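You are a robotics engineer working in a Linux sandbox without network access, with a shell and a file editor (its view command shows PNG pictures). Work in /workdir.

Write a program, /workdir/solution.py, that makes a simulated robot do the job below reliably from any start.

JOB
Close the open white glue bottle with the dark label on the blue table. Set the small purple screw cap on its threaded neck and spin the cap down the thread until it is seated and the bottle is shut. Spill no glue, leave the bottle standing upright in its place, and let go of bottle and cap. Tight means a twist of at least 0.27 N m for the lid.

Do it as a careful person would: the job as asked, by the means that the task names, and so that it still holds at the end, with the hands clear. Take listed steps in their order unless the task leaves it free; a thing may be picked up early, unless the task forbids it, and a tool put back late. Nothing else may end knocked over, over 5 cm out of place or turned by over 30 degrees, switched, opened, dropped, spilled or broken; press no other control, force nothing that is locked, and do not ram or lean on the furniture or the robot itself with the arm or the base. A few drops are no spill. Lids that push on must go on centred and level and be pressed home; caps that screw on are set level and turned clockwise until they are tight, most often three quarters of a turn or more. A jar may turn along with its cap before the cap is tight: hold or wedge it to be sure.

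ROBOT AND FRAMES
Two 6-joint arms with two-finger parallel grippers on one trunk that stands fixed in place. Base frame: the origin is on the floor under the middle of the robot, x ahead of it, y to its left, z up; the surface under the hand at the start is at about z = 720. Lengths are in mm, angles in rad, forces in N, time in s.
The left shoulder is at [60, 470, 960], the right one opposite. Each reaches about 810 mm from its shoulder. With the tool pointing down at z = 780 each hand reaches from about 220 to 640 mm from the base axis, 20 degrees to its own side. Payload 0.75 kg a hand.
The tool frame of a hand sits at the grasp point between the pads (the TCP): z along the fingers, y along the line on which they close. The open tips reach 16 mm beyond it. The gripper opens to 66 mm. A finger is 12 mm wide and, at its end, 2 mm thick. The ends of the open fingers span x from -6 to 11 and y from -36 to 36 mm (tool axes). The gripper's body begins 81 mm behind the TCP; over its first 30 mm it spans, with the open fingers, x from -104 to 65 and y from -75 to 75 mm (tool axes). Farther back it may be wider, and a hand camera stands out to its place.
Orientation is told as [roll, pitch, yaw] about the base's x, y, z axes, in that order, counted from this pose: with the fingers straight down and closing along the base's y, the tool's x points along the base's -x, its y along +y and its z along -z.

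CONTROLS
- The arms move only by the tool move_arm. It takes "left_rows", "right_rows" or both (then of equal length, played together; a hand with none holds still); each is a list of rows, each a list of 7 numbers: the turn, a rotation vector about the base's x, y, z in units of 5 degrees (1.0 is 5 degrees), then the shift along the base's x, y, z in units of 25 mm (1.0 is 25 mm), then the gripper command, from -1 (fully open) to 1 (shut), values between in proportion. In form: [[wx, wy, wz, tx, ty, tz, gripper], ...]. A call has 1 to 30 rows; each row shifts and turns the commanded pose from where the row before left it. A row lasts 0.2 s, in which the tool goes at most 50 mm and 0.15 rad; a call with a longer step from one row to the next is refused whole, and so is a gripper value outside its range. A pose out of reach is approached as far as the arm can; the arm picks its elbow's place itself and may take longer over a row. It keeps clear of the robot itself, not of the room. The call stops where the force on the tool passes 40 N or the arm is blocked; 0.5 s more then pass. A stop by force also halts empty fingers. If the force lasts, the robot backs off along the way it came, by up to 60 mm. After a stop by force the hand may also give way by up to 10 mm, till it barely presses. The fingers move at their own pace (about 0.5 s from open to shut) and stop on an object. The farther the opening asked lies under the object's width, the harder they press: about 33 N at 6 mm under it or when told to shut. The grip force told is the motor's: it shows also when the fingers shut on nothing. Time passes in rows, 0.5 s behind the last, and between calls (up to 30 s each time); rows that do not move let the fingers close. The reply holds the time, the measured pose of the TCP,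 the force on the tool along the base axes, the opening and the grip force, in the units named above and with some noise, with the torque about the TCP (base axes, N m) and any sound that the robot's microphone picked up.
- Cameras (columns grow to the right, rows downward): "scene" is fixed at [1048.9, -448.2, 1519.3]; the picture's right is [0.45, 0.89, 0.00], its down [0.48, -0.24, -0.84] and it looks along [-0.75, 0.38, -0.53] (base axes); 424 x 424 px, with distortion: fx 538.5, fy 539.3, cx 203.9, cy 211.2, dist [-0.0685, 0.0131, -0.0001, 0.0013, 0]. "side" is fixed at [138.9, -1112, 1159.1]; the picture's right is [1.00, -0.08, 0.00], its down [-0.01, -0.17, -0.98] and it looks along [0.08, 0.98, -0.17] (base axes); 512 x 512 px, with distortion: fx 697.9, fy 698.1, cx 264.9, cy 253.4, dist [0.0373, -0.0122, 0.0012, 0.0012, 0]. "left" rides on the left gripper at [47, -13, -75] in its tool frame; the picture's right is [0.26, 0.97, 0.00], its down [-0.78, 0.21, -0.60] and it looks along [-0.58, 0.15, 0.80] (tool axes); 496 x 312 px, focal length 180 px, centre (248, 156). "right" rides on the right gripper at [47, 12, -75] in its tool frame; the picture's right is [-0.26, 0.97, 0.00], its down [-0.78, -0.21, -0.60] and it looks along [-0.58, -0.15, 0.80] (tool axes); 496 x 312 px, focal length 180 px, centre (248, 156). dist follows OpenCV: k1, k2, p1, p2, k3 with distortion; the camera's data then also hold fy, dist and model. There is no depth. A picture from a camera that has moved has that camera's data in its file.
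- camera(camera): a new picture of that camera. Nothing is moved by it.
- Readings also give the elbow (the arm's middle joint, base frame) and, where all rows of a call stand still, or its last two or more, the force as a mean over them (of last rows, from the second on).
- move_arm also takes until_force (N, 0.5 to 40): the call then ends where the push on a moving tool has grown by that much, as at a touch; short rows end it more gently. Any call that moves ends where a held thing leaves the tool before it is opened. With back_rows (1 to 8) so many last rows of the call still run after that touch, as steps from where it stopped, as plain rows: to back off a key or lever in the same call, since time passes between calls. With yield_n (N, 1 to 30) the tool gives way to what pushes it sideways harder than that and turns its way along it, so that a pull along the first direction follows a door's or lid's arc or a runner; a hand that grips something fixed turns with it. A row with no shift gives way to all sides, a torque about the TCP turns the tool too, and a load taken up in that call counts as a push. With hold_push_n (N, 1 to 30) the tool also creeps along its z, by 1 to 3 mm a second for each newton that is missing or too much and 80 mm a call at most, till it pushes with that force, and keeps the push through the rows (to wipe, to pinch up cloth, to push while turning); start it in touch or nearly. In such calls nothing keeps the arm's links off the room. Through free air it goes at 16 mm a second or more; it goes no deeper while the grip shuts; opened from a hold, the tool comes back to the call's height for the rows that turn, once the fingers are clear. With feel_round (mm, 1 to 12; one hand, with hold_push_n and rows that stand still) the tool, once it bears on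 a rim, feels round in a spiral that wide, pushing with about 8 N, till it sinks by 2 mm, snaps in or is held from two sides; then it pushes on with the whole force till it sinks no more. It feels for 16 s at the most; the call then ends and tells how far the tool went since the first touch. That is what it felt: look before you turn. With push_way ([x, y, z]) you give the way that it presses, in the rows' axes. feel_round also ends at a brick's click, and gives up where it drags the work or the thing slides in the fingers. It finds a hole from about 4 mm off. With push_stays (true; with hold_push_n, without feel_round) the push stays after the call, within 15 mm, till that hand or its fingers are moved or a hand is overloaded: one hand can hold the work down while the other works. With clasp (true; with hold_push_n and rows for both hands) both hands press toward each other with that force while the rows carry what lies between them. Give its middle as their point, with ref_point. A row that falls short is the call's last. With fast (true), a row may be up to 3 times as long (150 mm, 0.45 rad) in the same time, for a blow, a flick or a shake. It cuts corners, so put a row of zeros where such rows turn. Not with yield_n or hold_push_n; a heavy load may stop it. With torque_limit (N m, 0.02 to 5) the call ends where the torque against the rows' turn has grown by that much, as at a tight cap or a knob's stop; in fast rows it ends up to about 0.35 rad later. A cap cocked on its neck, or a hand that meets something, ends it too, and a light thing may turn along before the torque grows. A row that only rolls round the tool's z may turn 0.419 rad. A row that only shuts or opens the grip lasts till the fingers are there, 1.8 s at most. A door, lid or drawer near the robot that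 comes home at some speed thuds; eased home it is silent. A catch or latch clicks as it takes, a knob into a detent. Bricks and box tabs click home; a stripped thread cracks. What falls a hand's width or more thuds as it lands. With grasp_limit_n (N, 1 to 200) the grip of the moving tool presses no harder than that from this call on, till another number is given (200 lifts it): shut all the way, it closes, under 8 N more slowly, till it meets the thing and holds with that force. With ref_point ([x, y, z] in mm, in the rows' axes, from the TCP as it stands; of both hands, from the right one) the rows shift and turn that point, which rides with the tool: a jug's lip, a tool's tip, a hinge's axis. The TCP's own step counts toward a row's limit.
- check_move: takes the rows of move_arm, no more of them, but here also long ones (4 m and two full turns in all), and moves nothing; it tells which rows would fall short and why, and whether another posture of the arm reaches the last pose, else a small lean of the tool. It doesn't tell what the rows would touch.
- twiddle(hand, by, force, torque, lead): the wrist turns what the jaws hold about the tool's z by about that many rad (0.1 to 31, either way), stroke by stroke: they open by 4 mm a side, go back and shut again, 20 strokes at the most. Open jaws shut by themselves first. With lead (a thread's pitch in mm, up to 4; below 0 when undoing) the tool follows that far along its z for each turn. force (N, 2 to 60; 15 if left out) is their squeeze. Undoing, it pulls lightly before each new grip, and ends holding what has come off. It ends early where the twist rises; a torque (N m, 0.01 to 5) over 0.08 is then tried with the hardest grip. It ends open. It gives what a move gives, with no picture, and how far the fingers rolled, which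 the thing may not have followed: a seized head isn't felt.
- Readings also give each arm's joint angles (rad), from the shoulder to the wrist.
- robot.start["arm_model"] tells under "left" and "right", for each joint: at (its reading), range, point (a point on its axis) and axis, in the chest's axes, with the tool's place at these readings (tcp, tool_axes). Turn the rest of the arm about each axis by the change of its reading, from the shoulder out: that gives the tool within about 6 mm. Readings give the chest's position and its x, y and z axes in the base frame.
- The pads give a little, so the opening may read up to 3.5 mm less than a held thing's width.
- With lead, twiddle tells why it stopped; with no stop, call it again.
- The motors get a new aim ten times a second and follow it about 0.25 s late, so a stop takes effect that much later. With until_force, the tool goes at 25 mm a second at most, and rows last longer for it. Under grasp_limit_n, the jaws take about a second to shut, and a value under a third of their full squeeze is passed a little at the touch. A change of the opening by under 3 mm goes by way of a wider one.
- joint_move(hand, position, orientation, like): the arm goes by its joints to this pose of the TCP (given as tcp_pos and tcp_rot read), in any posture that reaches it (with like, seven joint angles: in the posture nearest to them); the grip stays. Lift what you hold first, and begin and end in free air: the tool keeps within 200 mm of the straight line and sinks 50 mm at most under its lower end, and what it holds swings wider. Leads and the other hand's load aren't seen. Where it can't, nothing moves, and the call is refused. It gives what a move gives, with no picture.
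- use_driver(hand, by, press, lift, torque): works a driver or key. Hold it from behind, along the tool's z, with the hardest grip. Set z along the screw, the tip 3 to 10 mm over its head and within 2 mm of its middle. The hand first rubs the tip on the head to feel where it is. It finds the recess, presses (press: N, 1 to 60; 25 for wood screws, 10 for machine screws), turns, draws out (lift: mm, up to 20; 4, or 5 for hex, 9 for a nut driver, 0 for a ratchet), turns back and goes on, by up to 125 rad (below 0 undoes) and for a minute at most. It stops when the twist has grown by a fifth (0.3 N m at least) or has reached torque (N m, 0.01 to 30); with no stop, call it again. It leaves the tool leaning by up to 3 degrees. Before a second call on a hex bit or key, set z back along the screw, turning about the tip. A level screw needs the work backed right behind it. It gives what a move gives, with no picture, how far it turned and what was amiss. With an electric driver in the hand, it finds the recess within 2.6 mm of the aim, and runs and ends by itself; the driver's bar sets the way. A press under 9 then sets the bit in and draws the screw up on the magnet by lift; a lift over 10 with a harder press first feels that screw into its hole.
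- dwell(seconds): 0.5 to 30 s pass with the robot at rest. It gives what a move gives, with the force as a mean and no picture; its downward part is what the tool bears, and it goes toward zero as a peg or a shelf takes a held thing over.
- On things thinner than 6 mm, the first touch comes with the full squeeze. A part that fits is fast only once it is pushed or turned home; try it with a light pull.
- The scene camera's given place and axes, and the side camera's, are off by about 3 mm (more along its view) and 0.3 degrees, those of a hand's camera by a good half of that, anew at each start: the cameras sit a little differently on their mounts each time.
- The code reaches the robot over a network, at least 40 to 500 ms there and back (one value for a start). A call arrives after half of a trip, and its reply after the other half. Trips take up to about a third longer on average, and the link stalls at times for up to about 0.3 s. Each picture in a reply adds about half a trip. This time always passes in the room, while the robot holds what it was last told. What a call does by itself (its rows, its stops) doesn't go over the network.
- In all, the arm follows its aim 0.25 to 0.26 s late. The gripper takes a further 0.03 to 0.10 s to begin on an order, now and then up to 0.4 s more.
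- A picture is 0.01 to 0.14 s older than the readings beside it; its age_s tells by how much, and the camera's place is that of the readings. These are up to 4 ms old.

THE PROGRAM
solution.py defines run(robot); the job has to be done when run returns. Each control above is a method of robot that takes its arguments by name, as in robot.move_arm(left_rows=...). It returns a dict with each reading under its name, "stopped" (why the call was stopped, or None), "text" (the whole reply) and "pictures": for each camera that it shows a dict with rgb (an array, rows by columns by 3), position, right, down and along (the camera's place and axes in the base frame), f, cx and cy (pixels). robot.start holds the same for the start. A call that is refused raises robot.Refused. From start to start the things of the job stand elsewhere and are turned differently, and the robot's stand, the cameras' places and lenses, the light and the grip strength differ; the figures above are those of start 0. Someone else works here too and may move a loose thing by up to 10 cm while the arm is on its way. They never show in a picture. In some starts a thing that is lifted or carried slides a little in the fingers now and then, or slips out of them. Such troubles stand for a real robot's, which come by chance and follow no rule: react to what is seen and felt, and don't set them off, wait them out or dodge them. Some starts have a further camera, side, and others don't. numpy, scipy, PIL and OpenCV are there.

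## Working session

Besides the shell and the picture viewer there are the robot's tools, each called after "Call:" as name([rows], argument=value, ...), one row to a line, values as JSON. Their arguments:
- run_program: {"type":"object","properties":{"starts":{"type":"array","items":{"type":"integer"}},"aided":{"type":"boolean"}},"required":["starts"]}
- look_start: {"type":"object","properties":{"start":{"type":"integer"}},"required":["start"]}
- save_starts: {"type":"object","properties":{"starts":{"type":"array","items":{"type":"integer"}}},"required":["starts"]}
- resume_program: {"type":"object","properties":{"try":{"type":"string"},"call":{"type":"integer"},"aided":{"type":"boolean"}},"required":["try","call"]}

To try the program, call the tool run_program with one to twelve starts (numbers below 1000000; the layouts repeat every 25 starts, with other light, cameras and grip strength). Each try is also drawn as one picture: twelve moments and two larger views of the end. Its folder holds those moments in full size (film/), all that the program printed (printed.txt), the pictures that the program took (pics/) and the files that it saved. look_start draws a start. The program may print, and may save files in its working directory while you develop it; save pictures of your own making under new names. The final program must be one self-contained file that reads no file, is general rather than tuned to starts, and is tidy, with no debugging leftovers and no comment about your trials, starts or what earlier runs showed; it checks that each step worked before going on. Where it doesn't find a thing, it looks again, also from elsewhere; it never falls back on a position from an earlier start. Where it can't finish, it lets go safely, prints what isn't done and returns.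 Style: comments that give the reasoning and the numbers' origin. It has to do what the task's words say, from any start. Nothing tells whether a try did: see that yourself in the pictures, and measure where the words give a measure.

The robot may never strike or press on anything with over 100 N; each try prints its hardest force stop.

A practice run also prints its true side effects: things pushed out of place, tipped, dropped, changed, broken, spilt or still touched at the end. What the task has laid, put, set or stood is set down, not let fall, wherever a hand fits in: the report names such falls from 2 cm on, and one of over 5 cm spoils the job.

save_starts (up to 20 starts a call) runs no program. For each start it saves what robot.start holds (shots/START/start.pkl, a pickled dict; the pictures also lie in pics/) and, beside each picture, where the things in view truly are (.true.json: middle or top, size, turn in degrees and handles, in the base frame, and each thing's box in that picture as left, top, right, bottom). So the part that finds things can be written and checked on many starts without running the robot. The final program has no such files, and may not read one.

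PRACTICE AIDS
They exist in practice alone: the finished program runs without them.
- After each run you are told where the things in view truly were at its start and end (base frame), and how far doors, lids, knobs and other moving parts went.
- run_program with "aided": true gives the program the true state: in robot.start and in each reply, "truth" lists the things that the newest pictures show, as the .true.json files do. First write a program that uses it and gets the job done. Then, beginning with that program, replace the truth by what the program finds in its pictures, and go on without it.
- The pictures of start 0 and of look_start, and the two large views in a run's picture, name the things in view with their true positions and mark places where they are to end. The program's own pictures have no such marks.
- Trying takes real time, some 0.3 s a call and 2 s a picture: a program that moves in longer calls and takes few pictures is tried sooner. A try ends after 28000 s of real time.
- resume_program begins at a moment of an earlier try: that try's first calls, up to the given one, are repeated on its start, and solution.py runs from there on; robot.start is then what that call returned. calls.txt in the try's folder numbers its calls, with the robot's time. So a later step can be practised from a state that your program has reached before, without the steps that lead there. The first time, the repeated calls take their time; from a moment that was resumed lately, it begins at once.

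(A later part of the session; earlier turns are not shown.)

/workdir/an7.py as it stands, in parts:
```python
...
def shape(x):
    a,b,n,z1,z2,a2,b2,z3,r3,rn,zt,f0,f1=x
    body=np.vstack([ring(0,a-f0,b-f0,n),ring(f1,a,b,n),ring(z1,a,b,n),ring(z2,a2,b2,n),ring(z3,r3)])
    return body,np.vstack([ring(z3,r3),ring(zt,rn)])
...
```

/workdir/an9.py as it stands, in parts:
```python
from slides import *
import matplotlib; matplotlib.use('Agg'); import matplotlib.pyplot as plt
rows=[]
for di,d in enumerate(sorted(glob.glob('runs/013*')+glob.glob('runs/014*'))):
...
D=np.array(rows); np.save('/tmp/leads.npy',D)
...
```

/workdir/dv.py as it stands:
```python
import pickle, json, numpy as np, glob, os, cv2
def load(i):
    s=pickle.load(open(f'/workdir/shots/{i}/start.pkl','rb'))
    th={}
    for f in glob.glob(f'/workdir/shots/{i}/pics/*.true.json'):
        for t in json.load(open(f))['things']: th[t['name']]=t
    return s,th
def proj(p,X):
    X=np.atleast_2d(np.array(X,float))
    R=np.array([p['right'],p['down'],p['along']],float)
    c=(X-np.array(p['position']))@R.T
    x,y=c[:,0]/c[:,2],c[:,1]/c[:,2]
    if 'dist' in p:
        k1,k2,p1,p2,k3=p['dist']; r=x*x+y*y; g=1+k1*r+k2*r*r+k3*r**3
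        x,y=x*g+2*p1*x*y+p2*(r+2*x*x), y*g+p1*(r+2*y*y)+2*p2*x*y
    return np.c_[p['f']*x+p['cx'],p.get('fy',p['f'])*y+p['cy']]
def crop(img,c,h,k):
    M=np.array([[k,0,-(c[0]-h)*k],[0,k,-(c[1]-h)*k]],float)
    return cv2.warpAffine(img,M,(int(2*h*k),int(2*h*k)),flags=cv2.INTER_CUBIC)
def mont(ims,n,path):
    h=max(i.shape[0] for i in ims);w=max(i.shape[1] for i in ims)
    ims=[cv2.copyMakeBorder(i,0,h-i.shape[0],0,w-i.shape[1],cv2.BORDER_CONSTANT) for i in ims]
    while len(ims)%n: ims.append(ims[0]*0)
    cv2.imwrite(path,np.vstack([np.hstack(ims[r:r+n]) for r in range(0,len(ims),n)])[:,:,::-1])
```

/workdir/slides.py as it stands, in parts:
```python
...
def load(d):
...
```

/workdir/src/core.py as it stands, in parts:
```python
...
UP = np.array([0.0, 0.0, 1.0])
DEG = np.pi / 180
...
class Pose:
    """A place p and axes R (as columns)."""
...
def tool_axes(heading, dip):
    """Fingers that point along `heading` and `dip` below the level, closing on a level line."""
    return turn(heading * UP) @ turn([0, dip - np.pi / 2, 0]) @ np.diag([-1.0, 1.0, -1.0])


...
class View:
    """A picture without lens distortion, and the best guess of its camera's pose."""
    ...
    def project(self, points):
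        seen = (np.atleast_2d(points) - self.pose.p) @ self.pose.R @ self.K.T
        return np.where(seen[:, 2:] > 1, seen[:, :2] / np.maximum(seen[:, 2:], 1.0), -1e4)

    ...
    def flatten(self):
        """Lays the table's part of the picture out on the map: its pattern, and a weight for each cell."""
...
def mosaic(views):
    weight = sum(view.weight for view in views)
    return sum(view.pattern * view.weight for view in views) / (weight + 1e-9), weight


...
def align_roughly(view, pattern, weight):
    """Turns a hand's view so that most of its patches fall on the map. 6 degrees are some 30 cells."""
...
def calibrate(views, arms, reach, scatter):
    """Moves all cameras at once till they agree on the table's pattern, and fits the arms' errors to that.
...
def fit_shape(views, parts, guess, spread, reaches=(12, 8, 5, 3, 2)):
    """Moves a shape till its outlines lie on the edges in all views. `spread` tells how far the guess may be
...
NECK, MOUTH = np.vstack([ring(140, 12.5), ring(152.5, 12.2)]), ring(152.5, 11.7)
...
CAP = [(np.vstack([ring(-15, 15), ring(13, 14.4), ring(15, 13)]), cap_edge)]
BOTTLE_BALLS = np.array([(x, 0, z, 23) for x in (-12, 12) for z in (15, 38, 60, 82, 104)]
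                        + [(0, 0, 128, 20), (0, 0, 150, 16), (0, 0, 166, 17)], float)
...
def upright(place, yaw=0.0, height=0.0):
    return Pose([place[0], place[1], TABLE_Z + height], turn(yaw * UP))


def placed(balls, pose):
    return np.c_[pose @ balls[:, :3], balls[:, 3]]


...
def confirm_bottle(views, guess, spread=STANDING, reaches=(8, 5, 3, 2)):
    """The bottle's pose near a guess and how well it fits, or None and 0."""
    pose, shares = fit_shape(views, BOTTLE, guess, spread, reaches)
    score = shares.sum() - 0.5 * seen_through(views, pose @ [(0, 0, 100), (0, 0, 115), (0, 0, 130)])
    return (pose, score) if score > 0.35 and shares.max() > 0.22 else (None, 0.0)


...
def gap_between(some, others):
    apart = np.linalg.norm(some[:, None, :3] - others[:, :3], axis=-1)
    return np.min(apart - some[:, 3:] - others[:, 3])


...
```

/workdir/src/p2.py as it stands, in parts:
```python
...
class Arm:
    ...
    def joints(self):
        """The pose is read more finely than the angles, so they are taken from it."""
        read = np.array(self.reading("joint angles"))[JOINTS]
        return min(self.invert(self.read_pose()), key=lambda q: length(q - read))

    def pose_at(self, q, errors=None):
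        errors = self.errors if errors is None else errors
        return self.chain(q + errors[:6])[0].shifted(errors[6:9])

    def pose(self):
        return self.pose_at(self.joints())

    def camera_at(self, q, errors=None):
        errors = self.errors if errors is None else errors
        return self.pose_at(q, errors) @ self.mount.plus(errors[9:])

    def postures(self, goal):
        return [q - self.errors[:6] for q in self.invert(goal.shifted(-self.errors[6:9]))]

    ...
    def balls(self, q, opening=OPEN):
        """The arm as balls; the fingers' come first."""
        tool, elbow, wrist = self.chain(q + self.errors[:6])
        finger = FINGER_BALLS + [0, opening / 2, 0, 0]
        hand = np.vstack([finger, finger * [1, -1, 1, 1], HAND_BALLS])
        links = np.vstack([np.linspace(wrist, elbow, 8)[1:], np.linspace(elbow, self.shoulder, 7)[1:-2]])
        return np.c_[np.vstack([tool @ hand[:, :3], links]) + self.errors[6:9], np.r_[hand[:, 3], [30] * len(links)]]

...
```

```bash
cd /workdir && python3 - <<'EOF'
s=open('an9.py').read().replace("import matplotlib; matplotlib.use('Agg'); import matplotlib.pyplot as plt\n","")
s=s[:s.index('f,ax=')]
s+='''
np.set_printoptions(precision=1)
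for j in range(6):
    x={1:D[:,3:5],2:D[:,3:5]-D[:,2:3]}.get(j,D[:,4:5]-D[:,3:4])
    if j in(1,2): x=np.c_[x[:,0],x[:,1]-x[:,0]]
    for s in(-1,1):
        m=(s*D[:,11+j]>4)&(s*D[:,17+j]>6)
        A=np.c_[np.ones(len(D)),x/100,(D[:,1]>33)|((D[:,1]>0)&(D[:,1]<26))][m]; y=D[m,5+j]
        c=least_squares(lambda c:A@c-y,np.zeros(A.shape[1]),loss='soft_l1').x; e=y-A@c
        per=[np.median(e[D[m,0]==k]) for k in np.unique(D[m,0]) if (D[m,0]==k).sum()>2]
        print(j,s,m.sum(),'pct',np.percentile(y,[5,25,50,75,95]),'fit',c,'res',np.percentile(e,[10,90]),'per-run sd %.1f'%np.std(per))
'''
open('an9.py','w').write(s)
EOF
python3 an9.py 2>&1 | grep -v Warn
```

```text
0 -1 18 pct [-6.7 -5.1 -3.7 -2.   0.3] fit [-3.4  1.6 -2.3] res [-2.1  2.8] per-run sd 0.0
0 1 41 pct [0.7 1.9 2.9 3.9 6.4] fit [ 2.7 -0.   0.8] res [-1.9  2.4] per-run sd 0.1
1 -1 149 pct [-55.2 -49.7 -46.6 -41.4 -34.9] fit [ -8.   -7.5  -1.8 -11. ] res [-4.2  6. ] per-run sd 2.5
1 1 193 pct [-11.1  -8.3  -5.5  -2.4   1.7] fit [ 6.7 -2.5 -1.  -3.2] res [-3.6  5.5] per-run sd 2.5
2 -1 172 pct [-24.7 -16.9 -13.2  -9.8  -4. ] fit [-3.5 -3.6 -2.  -2. ] res [-7.5  7. ] per-run sd 2.7
2 1 169 pct [-7.4 -1.3  2.   5.6 10.1] fit [ 6.  -1.5 -0.5 -1.5] res [-7.3  6.2] per-run sd 3.5
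3 -1 50 pct [-9.5 -5.  -3.1  0.3  4. ] fit [-1.1 -1.5  0.3] res [-4.8  5.4] per-run sd 2.1
3 1 54 pct [-4.1  0.3  3.8  6.7 12.2] fit [2.5 0.5 1.5] res [-5.8  7.1] per-run sd 3.6
4 -1 204 pct [-14.3  -9.8  -6.2  -3.    2.9] fit [-5.3 -1.8 -1.7] res [-6.1  5.9] per-run sd 2.9
4 1 175 pct [-5.3 -1.4  2.3  6.1 10.9] fit [ 3.9 -3.  -0.3] res [-6.5  6.1] per-run sd 2.8
5 -1 85 pct [-10.4  -6.6  -3.3  -1.3   0.6] fit [-2.9 -0.  -1.1] res [-5.8  3.6] per-run sd 2.5
5 1 263 pct [-0.6  3.4  7.  12.  32.1] fit [ 7.7 -2.  -1.9] res [-5.9 17.7] per-run sd 2.4
```

```bash
cd /workdir && cat > an10.py <<'EOF'
from slides import *
from dv import mont
L,link,arms=load('runs/014_start13'); ims=[]
for i,(n,k,r) in enumerate(L):
    if 't' in r: link.last=r
    if n=='camera' and k['camera']=='right' and i in (81,83,85,129,132,134,136,144):
        arm=arms['right']; v=View('right',r['pictures']['right']); v.pose=arm.camera_at(arm.joints())
        t=[t for t in r['truth'] if t['name']=='lid'][0]; c=np.array(t['centre'],float)
        u=v.project(c)[0]; h=int(36*180/((c-v.pose.p)@v.pose.z))
        im=cv2.getRectSubPix(v.rgb,(2*h,2*h),tuple(u)); ims.append(cv2.resize(im,(250,250),interpolation=cv2.INTER_CUBIC).clip(0,255).astype(np.uint8)); print(i,h,t['yaw'],t['tilt'])
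mont(ims,4,'pics/a.png')
EOF
python3 an10.py
```

```text
81 24 180.0 0
83 47 180.0 0
85 70 180.0 0
129 21 17.0 90
132 24 17.0 90
134 47 17.0 90
136 68 17.0 90
144 65 23.0 89
```

View /workdir/pics/a.png

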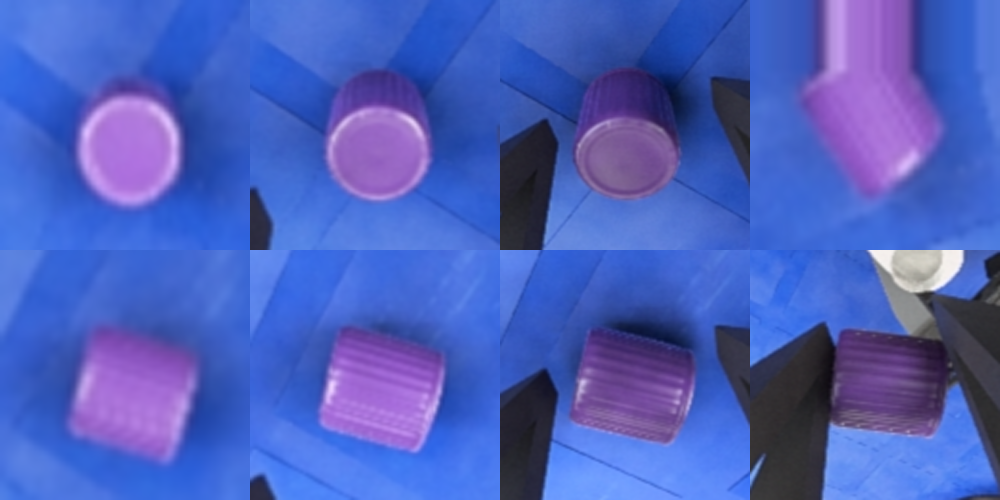

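```bash
cd /workdir && cat > an11.py <<'EOF'
from slides import *
np.set_printoptions(precision=1)
for d in sorted(glob.glob('runs/013*')+glob.glob('runs/014*')):
    L,link,arms=load(d); prev={}; worst=(999,); B=None; o=''; done=False
    for i,(n,k,r) in enumerate(L):
        if 't' not in r: continue
        link.last=r; T={t['name']:t for t in r.get('truth',[])}
        if 'glue bottle' in T: B=upright(T['glue bottle']['centre'],T['glue bottle']['yaw']*DEG)
        if n=='joint_move':
            arm=arms[k['hand']]; qs=np.linspace(prev[k['hand']],arm.joints(),15)
            g=[gap_between(arm.balls(q),placed(BOTTLE_BALLS,B)) for q in qs]
            if min(g)<min(g[0],g[-1])-5: worst=min(worst,(round(min(g)),i,round(g[0]),round(g[-1])))
        arm=arms['right']
        if n=='camera' and k['camera']=='right' and 26<r['right_gripper_width']<30 and r['right_tcp_pos'][2]>925 and not done:
            done=True
            v=View('right',r['pictures']['right']); v.pose=arm.camera_at(arm.joints()); c=np.array(T['lid']['centre'])
            guess=Pose(arm.pose().p-6*UP,np.eye(3))
            for tl in (0.5,8):
                P,sh=fit_shape([v],CAP,guess,np.array([4,4,4,tl*DEG,tl*DEG,DEG]),(8,5,3,2,1.5))
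                o+=' | err %s tilt %.1f sh %.2f'%(P.p-c,P.tilt/DEG,sh[0])
            m,sh=fit_shape([v],[(MOUTH,mouth_edge)],B,np.array([3,3,.1,1e-4,1e-4,1e-4]),(8,5,3,1.5))
            b,s2=confirm_bottle([v],B,np.array([6, 6, 0.3, 0.7 * DEG, 0.7 * DEG, 4 * DEG]))
            o+=' mouth %s %.2f body %s %.2f'%((m.p-B.p)[:2],sh[0],b and (b@(152*UP)-B.p)[:2],s2)
        prev={s:a.joints() for s,a in arms.items()}
    print(d[14:],worst,o)
EOF
python3 an11.py; head -5 runs/014_start14/out.txt | cut -c1-200
```

```text
0 (238, 15, 244, 256) 
1 (132, 9, 141, 157) 
2 (72, 56, 158, 78) 
3 (65, 56, 183, 76) 
4 (137, 9, 144, 191) 
5 (258, 15, 263, 279) 
11 (999,) 
12 (241, 15, 247, 258) 
13 (72, 54, 150, 79) 
14 (128, 9, 149, 178) 
15 (257, 15, 263, 276) 
16 (72, 55, 179, 78) 
17 (134, 9, 159, 171) 
18 (162, 7, 197, 189) 
6 (186, 7, 215, 215) 
7 (62, 26, 139, 75) 
8 (137, 9, 149, 187) 
9 (158, 17, 205, 170) 
#24 28s calibrated 12 [121.9 238.8 362.4 386.6 188.8 330.4 316.5 369.  378.9 194.6 300.4 315.9] [-0.6 -0.3  0.2  1.6 -0.1  3.6  1.5  0.3 -0.2 -0.5 -0.6  0.1] [ 0.7 -0.3  0.  -1.7 -1.7  2.1 -1.9  0.  -
#24 33s found bottle [459.4 177.7 806.5] y38 t0.0 ERR [ 1.4 -1.3  0.5] y-1 tt0 cap [411.9 -71.5 735.5] y-14 t0.0 ERR [ 1.9 -1.5  0.5] tt0
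#24 38s hold [ 59.4  58.6  81.6  98.8 -88.1 -43.2]
#25 44s refused it found no way there; nothing moved
#30 52s stayed? bottle [459.8 177.5 806.8] y38 t0.0 ERR [ 1.8 -1.5  0.8] y-1 tt0
```

```bash
cd /workdir && python3 - <<'EOF'
s=open('an11.py').read()
s=s.replace("""        if 't' not in r: continue
        link.last=r; T""","""        if 't' in r: link.last=r
        r={**link.last,**r}; T""").replace("print(d[14:],worst,o)","print(d[14:],o)")
open('an11.py','w').write(s)
EOF
python3 an11.py; python3 - <<'EOF'
import sys; sys.path.insert(0,'/workdir')
from slides import *
L,link,arms=load('/workdir/runs/014_start14')
print(L[4][2].keys())
for i in (24,25,26): 
    if 't' in L[i][2]: print(i,L[i][0],np.degrees(L[i][2]['left_joint angles']),L[i][2]['left_tcp_pos'],L[i][2]['right_tcp_pos'])
print(np.degrees(arms['left'].range).T)
EOF
```

```text
0  | err [-2.7 -0.9 -0.2] tilt 0.0 sh 0.65 | err [-2.5 -0.5 -0.7] tilt 1.2 sh 0.64 mouth [-4.4 -1.1] 0.61 body [-3.1 -0.5] 0.38
1  | err [-0.1  3.2 -0.5] tilt 0.1 sh 0.70 | err [ 0.1  3.2 -0.9] tilt 1.3 sh 0.70 mouth [-1.   2.7] 0.78 body [-1.   2.7] 0.45
2  | err [-0.8  1.9 -1.6] tilt 0.0 sh 0.68 | err [-0.5  2.1 -2.1] tilt 1.5 sh 0.68 mouth [-1.4  1.7] 0.67 body [-0.9  1.7] 0.46
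3  | err [ 2.  -2.  -0.2] tilt 0.1 sh 0.61 | err [ 1.8 -1.8 -0. ] tilt 1.7 sh 0.60 mouth [ 1.4 -2.2] 0.54 body [ 1.9 -2.2] 0.46
4  | err [-5.3 -0.5 -0.3] tilt 0.1 sh 0.64 | err [-4.5  0.2 -1.6] tilt 3.8 sh 0.66 mouth [-5.9 -0.5] 0.37 body [-5.9 -0.5] 0.41
5  | err [ 2.2 -0.1 -1.9] tilt 0.1 sh 0.63 | err [ 1.6 -0.3 -1. ] tilt 2.1 sh 0.64 mouth [ 1.  -0.6] 0.66 body [ 1.7 -0.9] 0.47
11  | err [ 4.9  0.5 -0.3] tilt 0.0 sh 0.68 | err [ 5.5  0.9 -1. ] tilt 2.6 sh 0.69 mouth [ 3.6 -0.1] 0.66 body [4.1 0. ] 0.44
12  | err [-0.3  2.4 -0.8] tilt 0.1 sh 0.64 | err [-0.3  2.3 -0.7] tilt 0.8 sh 0.65 mouth [-0.7  2.3] 0.63 body [-0.3  2.5] 0.50
13  | err [ 3.1  5.2 -2.7] tilt 0.1 sh 0.64 | err [ 3.5  5.5 -3.3] tilt 2.3 sh 0.63 mouth [-0.3  0.5] 0.57 body [2.3 4.2] 0.49
14  | err [ 3.5 -2.4 -1.6] tilt 0.0 sh 0.67 | err [ 3.6 -2.4 -1.7] tilt 0.5 sh 0.67 mouth [ 2.8 -3.3] 0.67 body [ 3.2 -3.3] 0.37
15  | err [1.2 0.4 0.4] tilt 0.1 sh 0.70 | err [ 1.5  0.7 -0.2] tilt 2.0 sh 0.69 mouth [-0.2  0. ] 0.63 body [-0.1  0.2] 0.44
16  | err [ 1.1 -0.2 -1.9] tilt 0.1 sh 0.69 | err [ 0.8 -0.5 -1.4] tilt 1.5 sh 0.70 mouth [0.5 0. ] 0.58 body [0.8 0.1] 0.36
17  | err [-2.5  3.  -0. ] tilt 0.0 sh 0.74 | err [-2.5  2.9  0.1] tilt 0.6 sh 0.74 mouth [-3.5  1.9] 0.79 body [-3.4  2.4] 0.47
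18  | err [-1.8 -0.3 -0.7] tilt 0.1 sh 0.61 | err [-1.7 -0.  -1. ] tilt 1.6 sh 0.61 mouth [-2.2 -0.1] 0.57 body [-2.4 -0.2] 0.39
6  | err [ 2.7 -1.3  1.6] tilt 0.1 sh 0.63 | err [ 3.1 -0.8  0.8] tilt 2.6 sh 0.62 mouth [ 2.9 -1.7] 0.64 body [ 2.9 -2. ] 0.47
7  | err [-3.5 -0.  -0.7] tilt 0.0 sh 0.47 | err [-3.5  0.3 -0.8] tilt 2.0 sh 0.45 mouth [-2.1 -1.5] 0.79 body [-2.5 -1. ] 0.40
8  | err [ 0.4  2.6 -1.4] tilt 0.1 sh 0.65 | err [ 0.5  2.7 -1.5] tilt 0.6 sh 0.64 mouth [0.2 2.2] 0.60 body [-0.1  2.4] 0.45
9  | err [ 5.5 -1.1 -0.2] tilt 0.0 sh 0.19 | err [ 6.6 -0.3 -0.8] tilt 7.0 sh 0.20 mouth [ 2.3 -0.5] 0.51 body None 0.00
dict_keys(['stopped', 'text', 'taken', 'truth', 'pictures'])
25 joint_move [ 43. -10.   0. 104.   1.  78.  -7.] [300.3, 239.5, 1051.1] [297.9, -239.7, 1049.9]
26 move_arm [ 56.  25.   0.  89.  78. -56. -52.] [514.4, 89.6, 1069.8] [297.6, -240.5, 1049.9]
[[-175. -104.    2. -175. -105. -175.]
 [ 175.   70.  178.  175.  126.  175.]]
```

```bash
cd /workdir && cat > an12.py <<'EOF'
from slides import *
from dv import mont
ims=[]
for d in ['runs/014_start9','runs/014_start7','runs/014_start13','runs/013_start4']:
    L,link,arms=load(d)
    for i,(n,k,r) in enumerate(L):
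        if 't' in r: link.last=r
        r={**link.last,**r}
        if n=='camera' and k['camera']=='right' and 26<r['right_gripper_width']<30 and r['right_tcp_pos'][2]>925:
            ims.append(r['pictures']['right']['rgb']); break
mont(ims,2,'pics/a.png')
EOF
python3 an12.py
```

```text
(no output)
```

View /workdir/pics/a.png

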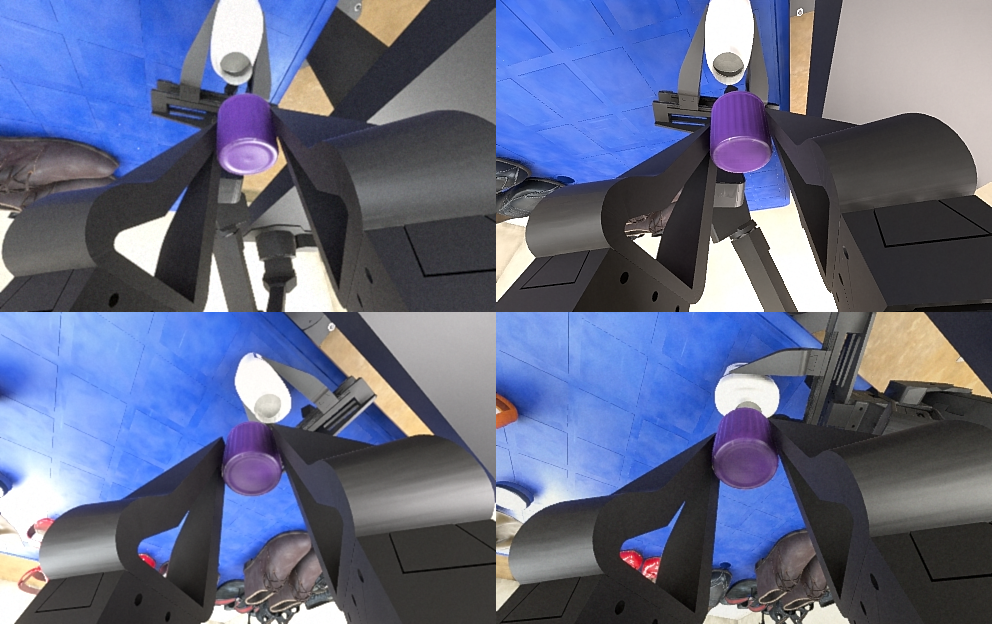

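```bash
cd /workdir && cat > an13.py <<'EOF'
from slides import *
import time
np.set_printoptions(precision=1)
def survey_views(d):
    L,link,arms=load(d); views=[]
    for a in arms.values(): a.errors=np.zeros(15)
    for i,(n,k,r) in enumerate(L[:25]):
        if 't' in r: link.last=r
        if n=='camera':
            c=k['camera']; v=View(c,r['pictures'][c])
            if c in arms: v.q=arms[c].joints(); v.pose=arms[c].camera_at(v.q)
            views.append(v)
    T={}
    for n,k,r in L[:25]: T.update({t['name']:np.array(t['centre']) for t in r['truth']})
    return views,arms,T
if __name__=='__main__':
  for d in sorted(glob.glob('runs/013*')+glob.glob('runs/014*'))[int(sys.argv[1])::2]:
    ref=load(d)[2]; o=''
    for drop in (('side',),('side','scene')):
        views,arms,T=survey_views(d); views=[v for v in views if v.name not in drop]
        known=[v for v in views if v.name not in arms] or [views[1]]
        for v in known: v.flatten()
        for v in 2*views:
            if v not in known and align_roughly(v,*mosaic(known)): known.append(v)
        for reach,scatter in ((8,5),(4,2),(3,1)): counts=calibrate(known,arms,reach,scatter)
        D=[]
        for s in arms:
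            P=Pose([330,-40,880],tool_axes(0,90*DEG)); q=ref[s].postures(P)[0]; D.append(arms[s].pose_at(q).p-P.p)
        o+=' | n%d min %d med %d L %s R %s'%(len(known),counts.min(),np.median(counts),*D)
    print(d[14:],o,flush=True)
EOF
(OMP_NUM_THREADS=1 python3 an13.py 0 > /tmp/a0 &  OMP_NUM_THREADS=1 python3 an13.py 1 > /tmp/a1; wait); cat /tmp/a0 /tmp/a1
```

```text
0  | n11 min 104 med 241 L [-0.4 -0.6  0.6] R [ 0.2 -0.3  0.4] | n10 min 106 med 223 L [-0.8 -1.6 -0.1] R [ 0.4 -0.9 -0. ]
2  | n11 min 163 med 267 L [0.2 0.4 0.3] R [ 0.1  0.5 -0.5] | n10 min 152 med 252 L [0.1 0.5 0.6] R [-0.1  0.9 -0.5]
4  | n11 min 138 med 299 L [-1.3 -0.2 -0.7] R [-0.7  0.  -0.2] | n10 min 136 med 281 L [-1.6 -0.6 -1.4] R [-0.6  0.  -1. ]
11  | n11 min 161 med 313 L [1.8 0.4 0.4] R [ 0.8  0.3 -0.1] | n10 min 146 med 302 L [2.7 0.9 0.9] R [ 1.4  0.7 -0.2]
13  | n11 min 149 med 382 L [0.3 1.1 0.6] R [-0.   1.2 -0. ] | n10 min 131 med 306 L [ 0.2  0.3 -0.4] R [ 0.2  0.9 -0.2]
15  | n11 min 169 med 384 L [ 0.5  0.1 -0.8] R [ 0.6 -0.  -0. ] | n10 min 148 med 307 L [ 0.  -0.9 -1.4] R [ 0.8 -1.1  0.4]
17  | n11 min 233 med 355 L [ 0.1  0.1 -0. ] R [-0.1 -0.2  0.3] | n10 min 169 med 311 L [0.8 2.2 0.9] R [-0.3  2.  -0.3]
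6  | n11 min 208 med 382 L [-0.2 -0.6 -0.3] R [ 0.6 -0.8 -0.4] | n5 min 97 med 186 L [-16.3 -10.2   0.8] R [-0.1 -5.  -3.2]
8  | n11 min 141 med 359 L [ 0.2 -0.3  0.1] R [ 0.3 -0.1 -0.1] | n10 min 165 med 342 L [ 0.5 -0.6 -0.1] R [ 0.8 -0.3 -0.3]
1  | n11 min 228 med 393 L [-0.1 -0.2 -0.1] R [-0.1  0.2 -0.6] | n10 min 173 med 308 L [-0.2 -0.2  0.1] R [-0.1  0.3 -0.5]
3  | n11 min 184 med 286 L [0.6 1.2 1.4] R [-0.6  1.  -0.1] | n10 min 165 med 255 L [0.5 0.1 0.9] R [-0.  -0.1  0.3]
5  | n11 min 28 med 299 L [ 0.3  0.8 -0.3] R [ 0.3  0.7 -0.4] | n10 min 138 med 296 L [ 0.4  0.8 -0.5] R [ 0.3  0.9 -0.7]
12  | n11 min 158 med 377 L [ 0.  -0.1 -0.6] R [ 0.2 -0.9 -0. ] | n10 min 150 med 335 L [-1.5 -1.6 -1.4] R [-0.3 -2.7  1. ]
14  | n11 min 119 med 306 L [-0.2 -0.1 -0.1] R [-0.   0.1 -0.3] | n10 min 151 med 289 L [1.  0.8 0.2] R [ 0.5  1.2 -0.9]
16  | n11 min 153 med 328 L [-0.4 -0.5  0.2] R [ 0.1 -0.4 -0.5] | n10 min 146 med 289 L [-0.6 -1.4 -0.5] R [ 0.4 -1.  -0.6]
18  | n11 min 183 med 317 L [ 0.1 -0.2  0.6] R [-0.2  0.4  0.4] | n10 min 176 med 314 L [0.8 1.3 0.8] R [-0.2  2.4 -0.6]
7  | n11 min 235 med 384 L [-0.5  0.2 -0.3] R [-1.1  0.1  0.2] | n10 min 220 med 358 L [-0.9  0.6  0.2] R [-1.5  0.4  0.2]
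9  | n11 min 140 med 283 L [ 0.9  0.6 -0.3] R [ 0.9 -0.3  0.4] | n10 min 137 med 255 L [1.6 1.7 0.5] R [1.2 0.7 0.3]
```

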